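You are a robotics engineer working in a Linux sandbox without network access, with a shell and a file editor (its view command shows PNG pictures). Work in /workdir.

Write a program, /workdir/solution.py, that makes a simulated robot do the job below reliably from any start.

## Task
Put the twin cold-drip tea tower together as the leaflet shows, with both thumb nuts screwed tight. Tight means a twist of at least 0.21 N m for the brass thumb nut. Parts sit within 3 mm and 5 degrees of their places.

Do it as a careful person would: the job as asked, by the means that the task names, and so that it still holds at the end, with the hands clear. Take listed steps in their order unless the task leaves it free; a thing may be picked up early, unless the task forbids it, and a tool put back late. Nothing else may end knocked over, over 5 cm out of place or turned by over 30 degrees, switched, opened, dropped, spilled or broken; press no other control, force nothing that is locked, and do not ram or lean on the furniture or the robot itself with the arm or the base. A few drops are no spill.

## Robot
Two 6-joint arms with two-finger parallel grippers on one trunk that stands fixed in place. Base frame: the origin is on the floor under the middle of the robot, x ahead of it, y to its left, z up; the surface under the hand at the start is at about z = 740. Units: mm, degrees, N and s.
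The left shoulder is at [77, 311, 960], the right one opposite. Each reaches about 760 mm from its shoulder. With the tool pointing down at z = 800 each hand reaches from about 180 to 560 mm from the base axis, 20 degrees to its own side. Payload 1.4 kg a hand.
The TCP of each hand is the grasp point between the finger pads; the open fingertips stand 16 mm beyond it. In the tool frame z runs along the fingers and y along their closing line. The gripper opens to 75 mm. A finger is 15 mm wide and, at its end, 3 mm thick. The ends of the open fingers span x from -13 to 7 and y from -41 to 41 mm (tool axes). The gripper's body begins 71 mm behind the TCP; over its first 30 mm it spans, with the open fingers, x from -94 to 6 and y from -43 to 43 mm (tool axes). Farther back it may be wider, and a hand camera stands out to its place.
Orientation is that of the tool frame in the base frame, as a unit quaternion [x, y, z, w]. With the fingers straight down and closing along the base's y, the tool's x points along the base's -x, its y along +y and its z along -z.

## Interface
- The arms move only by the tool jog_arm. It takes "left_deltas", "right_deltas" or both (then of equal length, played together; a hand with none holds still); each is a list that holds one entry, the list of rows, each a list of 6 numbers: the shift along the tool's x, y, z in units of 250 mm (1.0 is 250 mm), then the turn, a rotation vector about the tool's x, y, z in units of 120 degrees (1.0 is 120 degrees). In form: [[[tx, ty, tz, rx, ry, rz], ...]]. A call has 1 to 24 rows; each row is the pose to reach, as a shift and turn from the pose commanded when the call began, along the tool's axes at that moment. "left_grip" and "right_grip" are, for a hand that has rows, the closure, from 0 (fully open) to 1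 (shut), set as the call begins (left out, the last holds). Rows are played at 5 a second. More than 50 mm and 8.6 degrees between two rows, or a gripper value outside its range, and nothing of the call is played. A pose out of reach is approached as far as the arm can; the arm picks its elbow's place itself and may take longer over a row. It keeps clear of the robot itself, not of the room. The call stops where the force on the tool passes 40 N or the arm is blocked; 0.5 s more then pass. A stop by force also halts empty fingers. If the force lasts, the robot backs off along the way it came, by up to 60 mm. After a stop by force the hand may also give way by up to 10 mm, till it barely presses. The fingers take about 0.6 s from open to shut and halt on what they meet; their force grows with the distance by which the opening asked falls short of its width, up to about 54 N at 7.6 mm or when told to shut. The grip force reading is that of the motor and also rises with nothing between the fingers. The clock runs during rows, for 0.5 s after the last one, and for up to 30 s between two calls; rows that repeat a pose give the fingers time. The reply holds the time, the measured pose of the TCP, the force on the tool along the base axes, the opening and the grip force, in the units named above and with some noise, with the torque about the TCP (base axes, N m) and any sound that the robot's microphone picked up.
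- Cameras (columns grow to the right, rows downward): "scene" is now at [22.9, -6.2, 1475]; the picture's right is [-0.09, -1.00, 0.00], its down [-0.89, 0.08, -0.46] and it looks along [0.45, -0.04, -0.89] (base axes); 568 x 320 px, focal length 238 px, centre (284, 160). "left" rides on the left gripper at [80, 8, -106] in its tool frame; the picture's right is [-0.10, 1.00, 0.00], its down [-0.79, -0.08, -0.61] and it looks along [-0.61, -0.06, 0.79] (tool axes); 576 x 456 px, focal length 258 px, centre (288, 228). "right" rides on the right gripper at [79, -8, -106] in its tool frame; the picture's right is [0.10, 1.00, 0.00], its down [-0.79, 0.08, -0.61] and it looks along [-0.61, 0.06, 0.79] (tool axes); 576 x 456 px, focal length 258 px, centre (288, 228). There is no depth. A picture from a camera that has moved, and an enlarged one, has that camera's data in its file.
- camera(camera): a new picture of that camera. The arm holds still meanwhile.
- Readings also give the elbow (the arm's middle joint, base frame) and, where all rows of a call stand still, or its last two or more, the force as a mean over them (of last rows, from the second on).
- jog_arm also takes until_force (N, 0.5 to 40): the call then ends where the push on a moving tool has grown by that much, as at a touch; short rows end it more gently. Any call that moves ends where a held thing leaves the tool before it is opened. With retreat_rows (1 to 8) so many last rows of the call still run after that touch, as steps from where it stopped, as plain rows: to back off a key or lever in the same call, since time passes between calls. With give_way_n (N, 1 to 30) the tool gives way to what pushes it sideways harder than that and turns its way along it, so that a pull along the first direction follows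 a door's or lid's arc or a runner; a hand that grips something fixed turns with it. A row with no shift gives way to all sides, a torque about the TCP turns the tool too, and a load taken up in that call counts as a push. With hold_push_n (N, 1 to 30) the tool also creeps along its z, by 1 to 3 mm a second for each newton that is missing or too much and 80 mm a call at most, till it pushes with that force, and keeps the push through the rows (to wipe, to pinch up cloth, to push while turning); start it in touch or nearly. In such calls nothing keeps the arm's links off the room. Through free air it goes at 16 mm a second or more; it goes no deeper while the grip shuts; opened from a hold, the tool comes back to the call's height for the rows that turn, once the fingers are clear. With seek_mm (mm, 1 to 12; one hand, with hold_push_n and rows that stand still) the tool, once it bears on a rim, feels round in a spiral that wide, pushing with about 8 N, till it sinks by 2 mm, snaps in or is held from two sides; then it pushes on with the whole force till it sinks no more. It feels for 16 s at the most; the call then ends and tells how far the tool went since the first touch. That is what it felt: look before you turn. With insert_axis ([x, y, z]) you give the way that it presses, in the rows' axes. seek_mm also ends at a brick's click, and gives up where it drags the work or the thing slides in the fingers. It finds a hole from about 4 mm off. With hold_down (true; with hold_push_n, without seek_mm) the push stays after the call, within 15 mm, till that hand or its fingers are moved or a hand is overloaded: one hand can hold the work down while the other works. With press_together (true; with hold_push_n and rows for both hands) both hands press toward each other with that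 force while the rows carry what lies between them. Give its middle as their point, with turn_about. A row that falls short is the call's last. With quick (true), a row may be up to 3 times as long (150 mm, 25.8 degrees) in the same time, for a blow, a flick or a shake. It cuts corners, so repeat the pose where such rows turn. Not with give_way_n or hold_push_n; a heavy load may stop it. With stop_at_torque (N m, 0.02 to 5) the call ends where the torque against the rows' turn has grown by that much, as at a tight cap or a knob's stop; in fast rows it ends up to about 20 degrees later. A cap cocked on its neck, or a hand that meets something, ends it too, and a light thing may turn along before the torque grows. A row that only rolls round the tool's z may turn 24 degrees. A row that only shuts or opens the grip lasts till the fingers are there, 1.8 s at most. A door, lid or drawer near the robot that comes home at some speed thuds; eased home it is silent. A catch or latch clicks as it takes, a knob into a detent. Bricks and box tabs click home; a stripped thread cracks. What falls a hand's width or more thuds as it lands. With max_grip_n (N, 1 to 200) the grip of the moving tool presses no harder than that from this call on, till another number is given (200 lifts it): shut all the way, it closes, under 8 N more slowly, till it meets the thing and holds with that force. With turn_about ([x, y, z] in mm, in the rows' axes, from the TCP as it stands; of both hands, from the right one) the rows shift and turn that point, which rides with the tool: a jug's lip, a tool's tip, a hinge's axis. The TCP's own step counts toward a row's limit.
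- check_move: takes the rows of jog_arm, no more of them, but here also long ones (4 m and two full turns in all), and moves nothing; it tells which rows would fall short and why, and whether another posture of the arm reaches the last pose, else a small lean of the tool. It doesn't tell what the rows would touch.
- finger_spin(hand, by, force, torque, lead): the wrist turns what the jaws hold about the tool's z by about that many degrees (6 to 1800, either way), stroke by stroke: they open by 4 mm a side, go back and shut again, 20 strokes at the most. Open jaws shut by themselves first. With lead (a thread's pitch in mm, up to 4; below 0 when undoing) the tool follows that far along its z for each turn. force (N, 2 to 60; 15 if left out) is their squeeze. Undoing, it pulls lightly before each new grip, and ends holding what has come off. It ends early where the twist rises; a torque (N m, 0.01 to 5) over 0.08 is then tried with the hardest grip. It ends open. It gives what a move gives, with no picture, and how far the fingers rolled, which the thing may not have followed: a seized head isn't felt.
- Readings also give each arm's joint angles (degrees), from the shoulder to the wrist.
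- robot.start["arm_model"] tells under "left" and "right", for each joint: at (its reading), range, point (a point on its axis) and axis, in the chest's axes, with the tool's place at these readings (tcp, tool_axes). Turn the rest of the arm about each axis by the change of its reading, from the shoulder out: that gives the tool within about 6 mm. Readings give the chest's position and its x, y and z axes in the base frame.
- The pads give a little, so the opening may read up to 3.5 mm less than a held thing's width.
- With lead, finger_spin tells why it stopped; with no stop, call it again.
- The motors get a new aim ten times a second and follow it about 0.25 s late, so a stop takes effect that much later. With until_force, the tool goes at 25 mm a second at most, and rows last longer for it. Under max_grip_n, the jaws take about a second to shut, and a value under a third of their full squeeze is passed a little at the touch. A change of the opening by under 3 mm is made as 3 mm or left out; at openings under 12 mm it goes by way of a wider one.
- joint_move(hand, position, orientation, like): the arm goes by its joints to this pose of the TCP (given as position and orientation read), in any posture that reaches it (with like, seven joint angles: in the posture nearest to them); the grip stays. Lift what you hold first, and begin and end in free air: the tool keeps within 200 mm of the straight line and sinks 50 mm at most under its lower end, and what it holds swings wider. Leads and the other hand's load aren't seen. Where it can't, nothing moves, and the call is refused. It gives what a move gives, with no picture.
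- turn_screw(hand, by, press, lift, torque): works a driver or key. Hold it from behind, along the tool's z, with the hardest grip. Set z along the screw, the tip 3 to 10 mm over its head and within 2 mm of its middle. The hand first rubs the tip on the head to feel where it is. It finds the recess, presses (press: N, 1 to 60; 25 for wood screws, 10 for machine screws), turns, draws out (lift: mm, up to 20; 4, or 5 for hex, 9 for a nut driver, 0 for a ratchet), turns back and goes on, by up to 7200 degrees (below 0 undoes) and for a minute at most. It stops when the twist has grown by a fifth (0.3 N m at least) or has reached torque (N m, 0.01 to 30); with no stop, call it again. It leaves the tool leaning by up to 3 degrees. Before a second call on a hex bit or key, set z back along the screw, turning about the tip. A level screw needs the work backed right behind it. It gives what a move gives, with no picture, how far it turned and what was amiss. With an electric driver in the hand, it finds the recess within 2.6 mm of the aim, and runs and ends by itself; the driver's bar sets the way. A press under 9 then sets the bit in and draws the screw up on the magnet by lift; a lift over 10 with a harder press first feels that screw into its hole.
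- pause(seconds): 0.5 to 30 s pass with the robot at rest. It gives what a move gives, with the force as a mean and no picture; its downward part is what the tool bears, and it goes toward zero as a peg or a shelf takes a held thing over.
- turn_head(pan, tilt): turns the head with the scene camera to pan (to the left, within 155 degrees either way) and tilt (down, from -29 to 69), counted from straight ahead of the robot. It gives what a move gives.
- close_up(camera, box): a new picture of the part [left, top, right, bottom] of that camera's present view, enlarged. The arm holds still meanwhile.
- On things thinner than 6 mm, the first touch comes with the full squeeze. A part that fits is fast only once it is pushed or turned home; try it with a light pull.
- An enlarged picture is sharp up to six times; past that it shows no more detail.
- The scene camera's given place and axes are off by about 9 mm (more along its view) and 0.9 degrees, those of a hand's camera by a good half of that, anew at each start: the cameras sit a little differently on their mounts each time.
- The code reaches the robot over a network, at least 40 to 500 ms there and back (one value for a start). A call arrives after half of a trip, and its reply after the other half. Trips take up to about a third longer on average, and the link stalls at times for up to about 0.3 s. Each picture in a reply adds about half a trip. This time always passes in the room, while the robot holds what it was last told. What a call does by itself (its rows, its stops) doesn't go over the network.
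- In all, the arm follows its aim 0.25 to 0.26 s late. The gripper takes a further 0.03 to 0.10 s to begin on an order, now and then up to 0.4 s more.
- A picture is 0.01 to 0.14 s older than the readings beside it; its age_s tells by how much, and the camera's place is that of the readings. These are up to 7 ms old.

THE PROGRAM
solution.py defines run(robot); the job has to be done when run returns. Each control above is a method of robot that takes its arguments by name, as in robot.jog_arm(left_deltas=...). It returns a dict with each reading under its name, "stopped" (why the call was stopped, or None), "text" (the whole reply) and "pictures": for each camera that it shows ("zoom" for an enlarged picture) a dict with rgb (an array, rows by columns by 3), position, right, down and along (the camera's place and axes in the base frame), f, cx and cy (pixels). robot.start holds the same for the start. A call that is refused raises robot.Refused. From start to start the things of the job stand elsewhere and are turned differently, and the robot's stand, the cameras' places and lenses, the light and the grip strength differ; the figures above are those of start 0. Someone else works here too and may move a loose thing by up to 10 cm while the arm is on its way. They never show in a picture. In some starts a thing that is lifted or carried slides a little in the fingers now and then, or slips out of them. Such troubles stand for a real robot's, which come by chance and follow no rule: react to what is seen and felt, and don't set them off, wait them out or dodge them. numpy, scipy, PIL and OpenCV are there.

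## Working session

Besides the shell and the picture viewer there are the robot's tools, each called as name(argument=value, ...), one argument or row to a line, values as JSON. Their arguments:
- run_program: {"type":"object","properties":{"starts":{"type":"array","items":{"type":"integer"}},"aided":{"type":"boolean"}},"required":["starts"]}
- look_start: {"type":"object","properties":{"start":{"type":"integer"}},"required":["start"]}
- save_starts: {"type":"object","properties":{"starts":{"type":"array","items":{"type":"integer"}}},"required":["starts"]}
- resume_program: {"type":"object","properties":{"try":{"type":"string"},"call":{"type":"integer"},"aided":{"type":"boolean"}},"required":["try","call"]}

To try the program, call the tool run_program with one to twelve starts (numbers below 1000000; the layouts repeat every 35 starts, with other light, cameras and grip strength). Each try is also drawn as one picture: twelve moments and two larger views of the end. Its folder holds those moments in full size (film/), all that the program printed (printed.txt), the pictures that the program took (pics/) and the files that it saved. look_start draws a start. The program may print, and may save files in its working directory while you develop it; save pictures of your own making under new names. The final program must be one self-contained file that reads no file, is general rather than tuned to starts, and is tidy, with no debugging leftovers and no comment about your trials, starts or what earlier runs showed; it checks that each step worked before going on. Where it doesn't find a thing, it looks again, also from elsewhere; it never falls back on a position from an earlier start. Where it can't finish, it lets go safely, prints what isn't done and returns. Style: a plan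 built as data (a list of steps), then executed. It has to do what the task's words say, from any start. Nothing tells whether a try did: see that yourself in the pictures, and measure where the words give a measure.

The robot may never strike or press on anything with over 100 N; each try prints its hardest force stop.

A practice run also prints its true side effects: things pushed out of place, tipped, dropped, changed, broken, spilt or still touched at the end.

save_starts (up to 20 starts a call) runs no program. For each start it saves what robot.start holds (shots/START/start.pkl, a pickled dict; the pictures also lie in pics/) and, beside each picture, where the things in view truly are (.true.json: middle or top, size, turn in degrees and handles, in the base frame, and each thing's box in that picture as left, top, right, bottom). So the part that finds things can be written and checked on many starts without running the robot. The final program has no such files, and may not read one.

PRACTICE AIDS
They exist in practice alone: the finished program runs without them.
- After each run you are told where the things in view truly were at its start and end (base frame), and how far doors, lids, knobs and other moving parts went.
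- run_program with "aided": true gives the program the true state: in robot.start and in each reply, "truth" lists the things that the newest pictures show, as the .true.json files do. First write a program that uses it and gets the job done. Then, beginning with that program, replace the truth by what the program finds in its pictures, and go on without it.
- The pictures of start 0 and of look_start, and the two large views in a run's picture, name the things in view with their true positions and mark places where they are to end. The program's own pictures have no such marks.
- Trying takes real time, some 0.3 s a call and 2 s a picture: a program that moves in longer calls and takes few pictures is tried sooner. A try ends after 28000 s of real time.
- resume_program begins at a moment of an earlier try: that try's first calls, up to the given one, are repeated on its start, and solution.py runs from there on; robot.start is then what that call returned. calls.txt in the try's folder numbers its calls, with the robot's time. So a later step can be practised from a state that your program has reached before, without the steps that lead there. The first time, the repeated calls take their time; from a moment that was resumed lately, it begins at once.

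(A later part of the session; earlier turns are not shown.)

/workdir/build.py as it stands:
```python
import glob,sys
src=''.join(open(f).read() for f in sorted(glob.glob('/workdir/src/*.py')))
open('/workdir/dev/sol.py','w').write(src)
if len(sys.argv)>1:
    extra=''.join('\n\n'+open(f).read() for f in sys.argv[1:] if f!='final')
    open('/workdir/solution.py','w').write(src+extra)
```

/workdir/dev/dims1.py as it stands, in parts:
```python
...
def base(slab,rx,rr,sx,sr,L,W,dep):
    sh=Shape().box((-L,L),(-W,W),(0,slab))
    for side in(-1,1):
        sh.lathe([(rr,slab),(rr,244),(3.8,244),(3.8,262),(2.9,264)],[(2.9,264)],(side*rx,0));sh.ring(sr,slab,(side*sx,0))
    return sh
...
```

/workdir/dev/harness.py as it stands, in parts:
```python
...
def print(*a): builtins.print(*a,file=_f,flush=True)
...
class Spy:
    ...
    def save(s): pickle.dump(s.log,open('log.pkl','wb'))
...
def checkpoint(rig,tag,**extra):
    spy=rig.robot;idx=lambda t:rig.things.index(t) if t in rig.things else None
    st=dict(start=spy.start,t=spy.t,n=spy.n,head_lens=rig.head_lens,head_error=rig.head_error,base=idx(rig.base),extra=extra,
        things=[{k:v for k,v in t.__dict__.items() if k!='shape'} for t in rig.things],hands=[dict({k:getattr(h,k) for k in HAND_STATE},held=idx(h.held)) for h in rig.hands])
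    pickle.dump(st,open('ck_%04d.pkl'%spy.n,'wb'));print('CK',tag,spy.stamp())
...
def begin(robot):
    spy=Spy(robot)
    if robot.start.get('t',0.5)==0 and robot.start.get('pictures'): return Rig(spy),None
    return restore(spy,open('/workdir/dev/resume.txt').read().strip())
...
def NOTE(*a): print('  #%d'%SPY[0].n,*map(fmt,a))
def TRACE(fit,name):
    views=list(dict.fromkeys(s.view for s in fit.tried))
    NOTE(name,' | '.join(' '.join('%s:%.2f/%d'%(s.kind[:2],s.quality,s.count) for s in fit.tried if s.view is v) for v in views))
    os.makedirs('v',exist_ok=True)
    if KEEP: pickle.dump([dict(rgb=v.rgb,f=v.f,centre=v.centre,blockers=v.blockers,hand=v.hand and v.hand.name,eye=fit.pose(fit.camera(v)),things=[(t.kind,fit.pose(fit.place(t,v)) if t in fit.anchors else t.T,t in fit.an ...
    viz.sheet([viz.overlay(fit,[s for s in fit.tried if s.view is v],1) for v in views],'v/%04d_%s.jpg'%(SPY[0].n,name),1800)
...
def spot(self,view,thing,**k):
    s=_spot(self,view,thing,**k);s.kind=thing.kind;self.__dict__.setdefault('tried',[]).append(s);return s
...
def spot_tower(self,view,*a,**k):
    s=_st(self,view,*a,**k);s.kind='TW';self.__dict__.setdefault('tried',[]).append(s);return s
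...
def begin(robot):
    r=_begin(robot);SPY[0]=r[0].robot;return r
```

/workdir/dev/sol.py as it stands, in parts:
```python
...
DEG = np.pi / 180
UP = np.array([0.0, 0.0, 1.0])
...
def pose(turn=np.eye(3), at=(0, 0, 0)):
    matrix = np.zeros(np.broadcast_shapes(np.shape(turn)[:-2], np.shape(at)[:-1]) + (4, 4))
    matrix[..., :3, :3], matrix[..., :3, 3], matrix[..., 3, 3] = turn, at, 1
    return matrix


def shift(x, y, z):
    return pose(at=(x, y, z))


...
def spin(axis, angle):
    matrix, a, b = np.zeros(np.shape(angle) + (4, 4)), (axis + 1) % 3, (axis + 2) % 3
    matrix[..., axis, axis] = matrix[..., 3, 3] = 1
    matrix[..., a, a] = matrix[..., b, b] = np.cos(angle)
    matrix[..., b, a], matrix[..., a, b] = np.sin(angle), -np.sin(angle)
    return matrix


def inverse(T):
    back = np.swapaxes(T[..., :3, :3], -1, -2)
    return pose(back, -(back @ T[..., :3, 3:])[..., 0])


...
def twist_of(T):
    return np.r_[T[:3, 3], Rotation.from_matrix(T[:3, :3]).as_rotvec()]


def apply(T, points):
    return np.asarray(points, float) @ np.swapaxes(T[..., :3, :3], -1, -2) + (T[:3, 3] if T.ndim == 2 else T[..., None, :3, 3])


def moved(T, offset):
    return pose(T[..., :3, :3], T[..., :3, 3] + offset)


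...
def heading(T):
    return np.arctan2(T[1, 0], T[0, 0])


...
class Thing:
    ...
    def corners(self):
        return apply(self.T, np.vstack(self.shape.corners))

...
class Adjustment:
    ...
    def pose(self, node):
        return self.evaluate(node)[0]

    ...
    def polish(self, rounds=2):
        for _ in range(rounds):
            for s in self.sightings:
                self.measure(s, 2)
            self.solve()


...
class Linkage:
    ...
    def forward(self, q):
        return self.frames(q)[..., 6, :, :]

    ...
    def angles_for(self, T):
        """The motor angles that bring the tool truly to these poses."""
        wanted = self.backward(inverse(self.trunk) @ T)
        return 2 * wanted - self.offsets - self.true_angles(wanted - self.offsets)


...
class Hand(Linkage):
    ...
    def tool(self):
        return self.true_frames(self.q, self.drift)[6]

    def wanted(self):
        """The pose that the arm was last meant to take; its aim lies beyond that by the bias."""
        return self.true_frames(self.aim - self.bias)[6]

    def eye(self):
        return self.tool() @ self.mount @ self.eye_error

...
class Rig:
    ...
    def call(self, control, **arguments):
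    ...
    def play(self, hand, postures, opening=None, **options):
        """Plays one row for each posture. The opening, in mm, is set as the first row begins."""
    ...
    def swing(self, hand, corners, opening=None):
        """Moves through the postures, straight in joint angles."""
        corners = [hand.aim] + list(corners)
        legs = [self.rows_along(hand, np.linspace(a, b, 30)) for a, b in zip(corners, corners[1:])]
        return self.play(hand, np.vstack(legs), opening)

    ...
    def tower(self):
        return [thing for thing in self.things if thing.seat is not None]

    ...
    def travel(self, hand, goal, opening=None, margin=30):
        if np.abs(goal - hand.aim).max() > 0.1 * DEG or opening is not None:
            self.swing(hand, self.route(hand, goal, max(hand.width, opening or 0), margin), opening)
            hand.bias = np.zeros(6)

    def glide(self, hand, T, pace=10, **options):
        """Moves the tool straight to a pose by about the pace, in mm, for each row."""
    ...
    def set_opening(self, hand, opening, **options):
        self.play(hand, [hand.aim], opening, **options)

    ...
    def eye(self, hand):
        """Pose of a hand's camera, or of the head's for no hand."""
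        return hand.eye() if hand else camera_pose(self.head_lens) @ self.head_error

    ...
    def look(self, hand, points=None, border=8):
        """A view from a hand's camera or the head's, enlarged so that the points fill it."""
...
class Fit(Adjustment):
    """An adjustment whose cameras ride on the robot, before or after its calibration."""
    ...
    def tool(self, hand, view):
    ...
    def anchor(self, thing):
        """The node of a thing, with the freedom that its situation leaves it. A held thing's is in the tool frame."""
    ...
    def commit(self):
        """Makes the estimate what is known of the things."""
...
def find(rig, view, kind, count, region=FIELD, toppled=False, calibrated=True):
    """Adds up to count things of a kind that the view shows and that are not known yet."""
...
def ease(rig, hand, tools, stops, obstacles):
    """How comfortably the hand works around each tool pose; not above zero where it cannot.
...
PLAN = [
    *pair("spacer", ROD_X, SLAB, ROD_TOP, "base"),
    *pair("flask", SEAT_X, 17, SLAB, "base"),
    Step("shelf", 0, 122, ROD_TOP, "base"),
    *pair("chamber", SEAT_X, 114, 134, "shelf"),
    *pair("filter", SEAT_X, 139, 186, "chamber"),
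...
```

```bash
cd /workdir && cat > dev/x7.py <<'E'
def run(robot):
    rig,extra=begin(robot);spy=rig.robot
    try:
        hand=rig.hands[0];nut=hand.held;step=PLAN[13];seat=extra['seat'];B=rig.base.T@shift(step.x,0,step.z)
        def log(tag):
            r=[l[2] for l in spy.log if 'left_contact_force' in l[2]][-1];N=inverse(seat)@hand.tool()@inverse(hold0)
            NOTE(tag,N[:3,3],np.degrees(N[:2,2]),np.degrees(heading(N)),r['left_contact_force'],r['left_moment'],r['left_width'],r['left_finger_force'],r['text'][r['text'].find('head pan'):].split('\n')[1:])
        def measure():
            fit=Fit(rig,3);v=rig.look(hand,apply(seat,np.array([(0,0,0)])+40*np.vstack([np.eye(3),-np.eye(3)])));fit.spot_tower(v,{nut});fit.spot(v,nut,least=.3);fit.polish(1);TRACE(fit,'nut');fit.commit()
            N=inverse(B)@nut.T;NOTE('   seen',N[:3,3],np.degrees(N[:2,2]));return N[2,3]
        # lag test with the idle hand
        o=rig.hands[1];q0=o.aim.copy()
        for j,v in ((0,4),(1,-3),(2,-4),(3,-7),(4,7),(5,7)):
            rig.play(o,q0+np.outer(np.arange(1,7),np.eye(6)[j])*v*DEG);e1=(o.aim-o.q)/DEG;rig.call('pause',seconds=1);e2=(o.aim-o.q)/DEG;NOTE('lag',j,v*5,e1[j],e2[j]);rig.swing(o,[q0])
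        rig.set_opening(hand,46);hand.held=None;nut.seat=shift(step.x,0,step.z);nut.T=B@shift(0,0,7)
        hold0=shift(0,0,13.5)@spin(1,np.pi-50*DEG)@shift(0,0,-6);A=np.arange(0,360,5)
        sc=ease(rig,hand,seat@spin(2,A*DEG)@hold0,[(0*UP,46,0),(8*UP,46,2)],[t for t in rig.things if t is not nut]);NOTE(A[sc>4])
        a=A[sc>4];a=np.where(a<a.max()-180,a+360,a) if np.ptp(a)>200 else a;mid=(a.max()+a.min())/2;a0,a1=mid+55,mid-55
        at=lambda a,z:hand.angles_for(seat@pose(at=np.outer(z+0*a,UP))@spin(2,a*DEG)@hold0)
        hand.bias=np.zeros(6);rig.glide(hand,moved(hand.wanted(),25*UP));rig.travel(hand,at(np.array([a0]),32)[0]);z=7
        rig.glide(hand,seat@shift(0,0,z)@spin(2,a0*DEG)@hold0,6)
        for k in range(25):
            log('start');rig.set_opening(hand,0,max_grip_n=12);log('shut')
            share=np.r_[np.linspace(0,1,21)[1:],1];rig.play(hand,at(a0+(a1-a0)*share,z-.38*share));log('turned')
            rig.set_opening(hand,46);rig.play(hand,at(a1+(a0-a1)*share,z-.38))
            z=measure()
            if z<.9: break
        checkpoint(rig,'nearly',seat=seat,hold0=hold0,a0=a0,a1=a1,z=z)
    except Exception: print(traceback.format_exc())
    finally: spy.save()
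E
echo /workdir/runs/023_start17/ck_0510.pkl > dev/resume.txt && python3 build.py dev/harness.py dev/x7.py
```

```text
(no output)
```

resume_program(
  try="023_start17",
  call=510,
)

```text
start 17: the program ran to its end; ended at 1194 s after 107 calls; force stops 0; side effects: none; picture: runs/024_start17/film.png
truly, at the start (base frame, mm): slate tower base middle [458.0, 9.0, 872.0], turned -87.0 degrees; walnut shelf middle [279.0, 335.0, 758.0], turned -81.0 degrees; walnut shelf middle [368.0, 349.0, 758.0], turned -81.0 degrees; bamboo spacer middle [462.0, 391.0, 798.0], turned -89.0 degrees; bamboo spacer middle [464.0, 271.0, 798.0], turned -89.0 degrees; glass flask middle [311.0, -123.0, 779.0], turned -149.0 degrees; amber leaf chamber middle [684.0, -355.0, 776.0], turned 83.0 degrees; steel filter middle [435.0, -189.0, 774.0], turned -118.0 degrees; blue water tank middle [284.0, -16.0, 786.0], turned 26.0 degrees; walnut lid middle [337.0, -256.0, 749.0], turned -81.0 degrees; bamboo spacer middle [463.0, 331.0, 798.0], turned -89.0 degrees; bamboo spacer middle [465.0, 211.0, 798.0], turned -89.0 degrees; glass flask middle [594.0, -12.0, 779.0], turned -35.0 degrees; amber leaf chamber middle [257.0, -434.0, 776.0], turned -13.0 degrees; steel filter middle [302.0, -513.0, 774.0], turned 22.0 degrees; blue water tank middle [634.0, -264.0, 786.0], turned 72.0 degrees
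truly, at the end (base frame, mm): slate tower base middle [458.0, 9.0, 872.0], turned -87.0 degrees; walnut shelf middle [459.0, 9.0, 980.0], turned -87.0 degrees; walnut shelf middle [459.0, 9.0, 868.0], turned -87.0 degrees; bamboo spacer middle [452.0, 121.0, 924.0], turned -131.0 degrees; bamboo spacer middle [452.0, 121.0, 812.0], turned -116.0 degrees; glass flask middle [462.0, -36.0, 796.0], turned -146.0 degrees; amber leaf chamber middle [457.0, 55.0, 890.0], turned 104.0 degrees; blue water tank middle [284.0, -16.0, 786.0], turned 26.0 degrees; walnut lid middle [337.0, -256.0, 749.0], turned -81.0 degrees; bamboo spacer middle [465.0, -103.0, 924.0], turned -161.0 degrees; bamboo spacer middle [464.0, -102.0, 812.0], turned -147.0 degrees; glass flask middle [455.0, 53.0, 796.0], turned -22.0 degrees; amber leaf chamber middle [462.0, -36.0, 890.0], turned 50.0 degrees; steel filter middle [458.0, 56.0, 913.0], turned 69.0 degrees; blue water tank middle [634.0, -264.0, 786.0], turned 72.0 degrees; walnut lid middle [403.0, -560.0, 749.0], turned -44.0 degrees
```

```bash
cd /workdir && cut -c1-150 runs/024_start17/out.txt | head -22; grep seen runs/024_start17/out.txt | awk '{printf "%s ",$5}'; tail -8 runs/024_start17/out.txt | cut -c1-150
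```

```text
  #512 lag 0 20 0.33 0.36
  #515 lag 1 -15 -0.04 -0.05
  #518 lag 2 -20 0.21 0.20
  #521 lag 3 -35 -0.15 -0.15
  #524 lag 4 35 0.07 0.10
  #527 lag 5 35 0.38 0.45
  #529 [170.0 175.0 180.0 185.0 190.0 195.0 200.0 205.0 210.0 215.0 220.0 225.0 230.0 235.0 240.0 245.0 250.0 255.0 260.0 265.0 270.0 275.0 280.0 285.
  #532 start [2.76 -0.87 5.72] [-0.1 -0.24] -62.24 [-4.1 4.9 -2.9] [0.01 -0.08 0.06] 46.20 0.10 []
  #533 shut [0.22 -1.39 7.29] [0.22 0.2] -62.44 [1.8 -1.0 0.7] [0.01 0.17 0.0] 28.70 16.00 []
  #534 turned [-1.78 0.09 6.92] [0.37 0.19] -172.44 [-1.9 -0.9 0.1] [-0.1 0.02 0.06] 28.70 15.90 []
  #537 nut TW:0.75/114 nu:0.87/127
  #537    seen [0.35 0.12 6.59] [-0.22 -0.02]
  #537 start [1.75 -1.0 7.01] [0.15 0.29] -62.56 [-1.9 1.9 -1.3] [-0.02 -0.02 -0.01] 45.80 0.00 []
  #538 shut [0.02 -1.43 6.18] [0.21 0.04] -62.56 [-2.4 4.2 0.4] [-0.07 0.01 0.0] 29.70 10.50 []
  #539 turned [-2.1 -0.23 6.07] [0.1 0.36] -172.26 [-1.2 -1.5 -0.6] [-0.06 0.05 0.02] 29.70 10.00 []
  #542 nut TW:0.77/112 nu:0.87/128
  #542    seen [0.05 0.66 6.23] [-0.25 -0.11]
  #542 start [1.6 -0.96 7.1] [0.37 0.23] -62.39 [-1.0 2.3 -1.4] [-0.01 -0.01 -0.03] 45.50 0.10 []
  #543 shut [0.44 -1.8 7.38] [0.46 0.25] -62.19 [-1.5 1.5 -0.2] [-0.13 -0.05 -0.03] 29.40 10.20 []
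  #544 turned [-3.38 -0.44 6.88] [0.29 0.32] -172.55 [-1.9 -1.3 0.2] [-0.03 -0.03 0.05] 29.00 7.60 []
  #547 nut TW:0.78/110 nu:0.83/128
  #547    seen [-0.37 1.31 5.86] [-0.28 -0.28]
6.59] 6.23] 5.86] 5.53] 5.14] 4.76] 4.51] 3.98] 3.62] 3.34] 2.99] 2.49] 2.25] 2.03] 1.36] 0.99] 0.75]   #612 nut TW:0.81/90 nu:0.80/120
  #612    seen [0.22 1.26 0.99] [-0.21 -0.23]
  #612 start [-0.12 1.78 1.92] [-0.08 0.13] -62.53 [-0.4 1.5 -0.3] [-0.03 0.0 -0.02] 45.80 0.00 []
  #613 shut [-1.54 0.39 1.88] [0.39 0.34] -62.53 [-1.1 2.1 0.4] [0.03 -0.01 0.0] 29.40 10.20 []
  #614 turned [-0.67 0.24 1.27] [-0.15 0.17] -172.08 [-2.3 -0.1 -0.1] [-0.01 -0.01 0.03] 29.40 10.10 []
  #617 nut TW:0.75/90 nu:0.85/122
  #617    seen [0.34 1.43 0.75] [-0.19 -0.22]
CK nearly [#617 t1194 real585]
```

```bash
cd /workdir && cat > dev/x8.py <<'E'
def run(robot):
    rig,extra=begin(robot);spy=rig.robot
    try:
        hand=rig.hands[0];step=PLAN[13];nut=[t for t in rig.tower() if t.kind=='nut'][0];seat,hold0,a0,a1=(extra[k] for k in('seat','hold0','a0','a1'));B=rig.base.T@shift(step.x,0,step.z)
        def measure():
            fit=Fit(rig,3,base_reach=3);fit.spot_tower(rig.look(None,rig.base.corners()));v=rig.look(hand,apply(seat,np.array([(0,0,0)])+40*np.vstack([np.eye(3),-np.eye(3)])));fit.spot_tower(v,{nut});fit.spot(v,nut,least=.3);fit.polish(1);TRACE(fit,'nut')
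            d=twist_of(inverse(rig.base.T)@fit.pose(fit.anchor(rig.base)));N=inverse(B)@fit.pose(fit.anchor(nut));NOTE('   seen',N[:3,3],'base',d)
        at=lambda a,z:hand.angles_for(seat@pose(at=np.outer(z+0*a,UP))@spin(2,a*DEG)@hold0)
        for g in (12,12,12,12,18,25,35,54):
            rig.set_opening(hand,0,max_grip_n=g);M=[];F=[];G=[];Hh=[];W=[]
            for a in np.linspace(a0,a1,9)[:-1]:
                r=rig.play(hand,at(a+(a1-a0)/8*np.array([.33,.67,1]),.3));M.append(r['left_moment'][2]);F.append(np.hypot(*r['left_contact_force'][:2]));G.append(r['left_finger_force']);W.append(r['left_width'])
                Hh.append(np.degrees(twist_of(hand.forward(hand.q)@inverse(hand.forward(hand.aim)))[5]))
                t=r['text'][r['text'].find('head pan'):].split('\n')[1:]
                if t or 'sound' in r['text'] or 'hear' in r['text']: NOTE(r['text'])
            NOTE('grip',g,'M',M,'lag',Hh);NOTE('    F',F,'G',G,'W',W)
            share=np.r_[np.linspace(0,1,21)[1:],1];rig.set_opening(hand,46);rig.play(hand,at(a1+(a0-a1)*share,.3));measure()
            checkpoint(rig,'g',**extra)
    except Exception: print(traceback.format_exc())
    finally: spy.save()
E
echo /workdir/runs/024_start17/ck_0617.pkl > dev/resume.txt && python3 build.py dev/harness.py dev/x8.py
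```

```text
(no output)
```

resume_program(
  try="024_start17",
  call=617,
)

```text
start 17: the program ran to its end; ended at 1337 s after 104 calls; force stops 0; side effects: none; picture: runs/025_start17/film.png
truly, at the start (base frame, mm): slate tower base middle [458.0, 9.0, 872.0], turned -87.0 degrees; walnut shelf middle [279.0, 335.0, 758.0], turned -81.0 degrees; walnut shelf middle [368.0, 349.0, 758.0], turned -81.0 degrees; bamboo spacer middle [462.0, 391.0, 798.0], turned -89.0 degrees; bamboo spacer middle [464.0, 271.0, 798.0], turned -89.0 degrees; glass flask middle [311.0, -123.0, 779.0], turned -149.0 degrees; amber leaf chamber middle [684.0, -355.0, 776.0], turned 83.0 degrees; steel filter middle [435.0, -189.0, 774.0], turned -118.0 degrees; blue water tank middle [284.0, -16.0, 786.0], turned 26.0 degrees; walnut lid middle [337.0, -256.0, 749.0], turned -81.0 degrees; bamboo spacer middle [463.0, 331.0, 798.0], turned -89.0 degrees; bamboo spacer middle [465.0, 211.0, 798.0], turned -89.0 degrees; glass flask middle [594.0, -12.0, 779.0], turned -35.0 degrees; amber leaf chamber middle [257.0, -434.0, 776.0], turned -13.0 degrees; steel filter middle [302.0, -513.0, 774.0], turned 22.0 degrees; blue water tank middle [634.0, -264.0, 786.0], turned 72.0 degrees
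truly, at the end (base frame, mm): slate tower base middle [458.0, 9.0, 872.0], turned -87.0 degrees; walnut shelf middle [458.0, 9.0, 980.0], turned -87.0 degrees; walnut shelf middle [459.0, 9.0, 868.0], turned -87.0 degrees; bamboo spacer middle [452.0, 121.0, 924.0], turned -131.0 degrees; bamboo spacer middle [452.0, 121.0, 812.0], turned -116.0 degrees; glass flask middle [462.0, -36.0, 796.0], turned -146.0 degrees; amber leaf chamber middle [457.0, 55.0, 890.0], turned 104.0 degrees; blue water tank middle [284.0, -16.0, 786.0], turned 26.0 degrees; walnut lid middle [337.0, -256.0, 749.0], turned -81.0 degrees; bamboo spacer middle [464.0, -103.0, 924.0], turned -161.0 degrees; bamboo spacer middle [464.0, -102.0, 812.0], turned -147.0 degrees; glass flask middle [455.0, 53.0, 796.0], turned -22.0 degrees; amber leaf chamber middle [462.0, -36.0, 890.0], turned 49.0 degrees; blue water tank middle [634.0, -264.0, 786.0], turned 72.0 degrees; walnut lid middle [403.0, -560.0, 749.0], turned -44.0 degrees; brass thumb nut middle [452.0, 121.0, 994.0], turned -144.0 degrees
```

```bash
cd /workdir && cut -c1-200 runs/025_start17/out.txt | grep -v "CK\| nut "
```

```text
  #626 grip 12 M [0.05 0.06 0.14 0.2 0.09 0.04 0.16 0.06] lag [0.65 0.45 0.66 0.8 0.86 0.78 0.28 0.41]
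  #626     F [3.44 3.5 6.85 8.05 2.95 2.06 6.87 4.3] G [12.7 13.3 12.3 12.6 13.1 11.5 12.2 12.0] W [29.4 29.4 29.4 29.4 29.4 29.4 29.4 29.4]
  #630    seen [-0.25 -0.29 0.38] base [0.06 -1.12 0.0 0.0 0.0 0.07]
  #639 grip 12 M [0.14 0.06 0.14 0.02 0.1 0.08 0.13 0.13] lag [0.86 0.81 0.39 0.31 0.81 0.37 0.46 0.94]
  #639     F [5.56 3.92 6.37 3.86 3.91 3.61 5.36 4.1] G [11.6 11.2 11.2 11.6 12.1 11.9 11.7 11.5] W [28.7 28.7 28.7 28.7 28.7 28.7 28.7 28.7]
  #643    seen [-0.62 -0.49 0.05] base [-0.44 -0.73 0.0 0.0 0.0 0.14]
  #652 grip 12 M [0.14 0.13 0.15 0.14 0.21 0.2 0.11 0.16] lag [1.01 0.98 0.91 0.58 0.98 0.83 0.91 0.96]
  #652     F [4.58 3.5 2.52 4.69 1.21 1.41 3.55 6.18] G [10.0 7.7 10.8 6.7 13.3 10.6 7.2 15.8] W [29.4 29.0 29.7 29.0 29.0 29.4 29.0 29.4]
  #656    seen [0.24 -0.22 -0.1] base [0.15 -0.62 0.0 0.0 0.0 0.06]
  #665 grip 12 M [0.15 0.14 0.13 0.13 0.12 0.1 0.1 0.15] lag [1.29 1.12 0.77 1.11 0.54 0.74 0.84 0.85]
  #665     F [3.94 2.26 5.42 0.76 2.06 4.43 1.17 5.47] G [15.3 12.5 8.3 13.2 9.4 12.1 11.1 11.9] W [28.7 29.4 29.0 29.7 29.0 29.4 29.0 29.4]
  #669    seen [0.41 -0.12 -0.03] base [0.19 -0.72 0.0 0.0 0.0 0.08]
  #678 grip 18 M [0.26 0.19 0.18 0.29 0.15 0.25 0.15 0.02] lag [1.24 0.97 1.02 1.16 0.86 1.5 0.94 0.73]
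  #678     F [8.37 4.11 4.38 9.07 5.85 5.22 5.12 7.79] G [13.5 18.1 13.7 17.7 14.5 16.9 15.7 16.4] W [28.7 29.4 28.7 29.4 29.0 29.4 29.0 29.0]
  #682    seen [0.04 -0.17 0.0] base [-0.36 -0.77 0.0 0.0 0.0 0.09]
  #691 grip 25 M [0.22 0.26 0.13 0.28 0.22 0.21 0.2 0.18] lag [1.02 1.64 1.12 1.89 1.25 1.36 1.33 0.91]
  #691     F [2.38 3.41 2.69 1.84 8.76 4.7 5.51 4.41] G [22.4 25.8 25.5 24.3 26.6 23.0 26.9 23.5] W [28.3 29.0 29.0 28.7 29.0 28.7 29.0 28.7]
  #695    seen [-0.62 -0.4 0.01] base [-0.38 -0.64 0.0 0.0 0.0 0.07]
  #704 grip 35 M [0.09 0.42 0.15 0.35 0.32 0.19 0.37 0.16] lag [0.71 2.0 1.54 1.79 1.89 1.04 1.78 1.41]
  #704     F [3.47 5.97 3.2 3.12 3.81 5.66 9.01 3.47] G [32.0 31.7 33.0 29.6 38.5 32.4 34.7 34.3] W [28.7 28.7 29.0 28.3 29.0 28.7 29.0 28.7]
  #708    seen [0.32 -0.85 -0.08] base [0.11 -0.92 0.0 0.0 0.0 0.03]
  #717 grip 54 M [1.11 0.53 0.54 0.68 0.4 0.71 0.25 0.42] lag [2.29 2.22 1.84 3.15 1.58 2.86 2.01 2.7]
  #717     F [12.08 8.41 6.52 4.24 4.72 2.39 3.51 2.0] G [60.2 60.4 59.7 60.1 60.0 60.3 59.7 59.9] W [28.3 29.0 28.3 29.0 28.3 28.7 28.3 28.7]
  #721    seen [0.45 -0.37 -0.15] base [0.18 -0.55 0.0 0.0 0.0 -0.0]
```

```bash
cd /workdir; ls; wc -l src/*; cat build.py
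```

```text
build.py
dev
k0.py
pics
runs
shots
solution.py
src
start0
t.py
tr.py
   97 src/10_geometry.py
  219 src/20_shapes.py
  246 src/30_fitting.py
  111 src/40_arm.py
  382 src/50_rig.py
  136 src/60_survey.py
   48 src/65_calibration.py
  113 src/70_grasps.py
  193 src/80_skills.py
   29 src/90_plan.py
 1574 total
import glob,sys
src=''.join(open(f).read() for f in sorted(glob.glob('/workdir/src/*.py')))
open('/workdir/dev/sol.py','w').write(src)
if len(sys.argv)>1:
    extra=''.join('\n\n'+open(f).read() for f in sys.argv[1:] if f!='final')
    open('/workdir/solution.py','w').write(src+extra)
```

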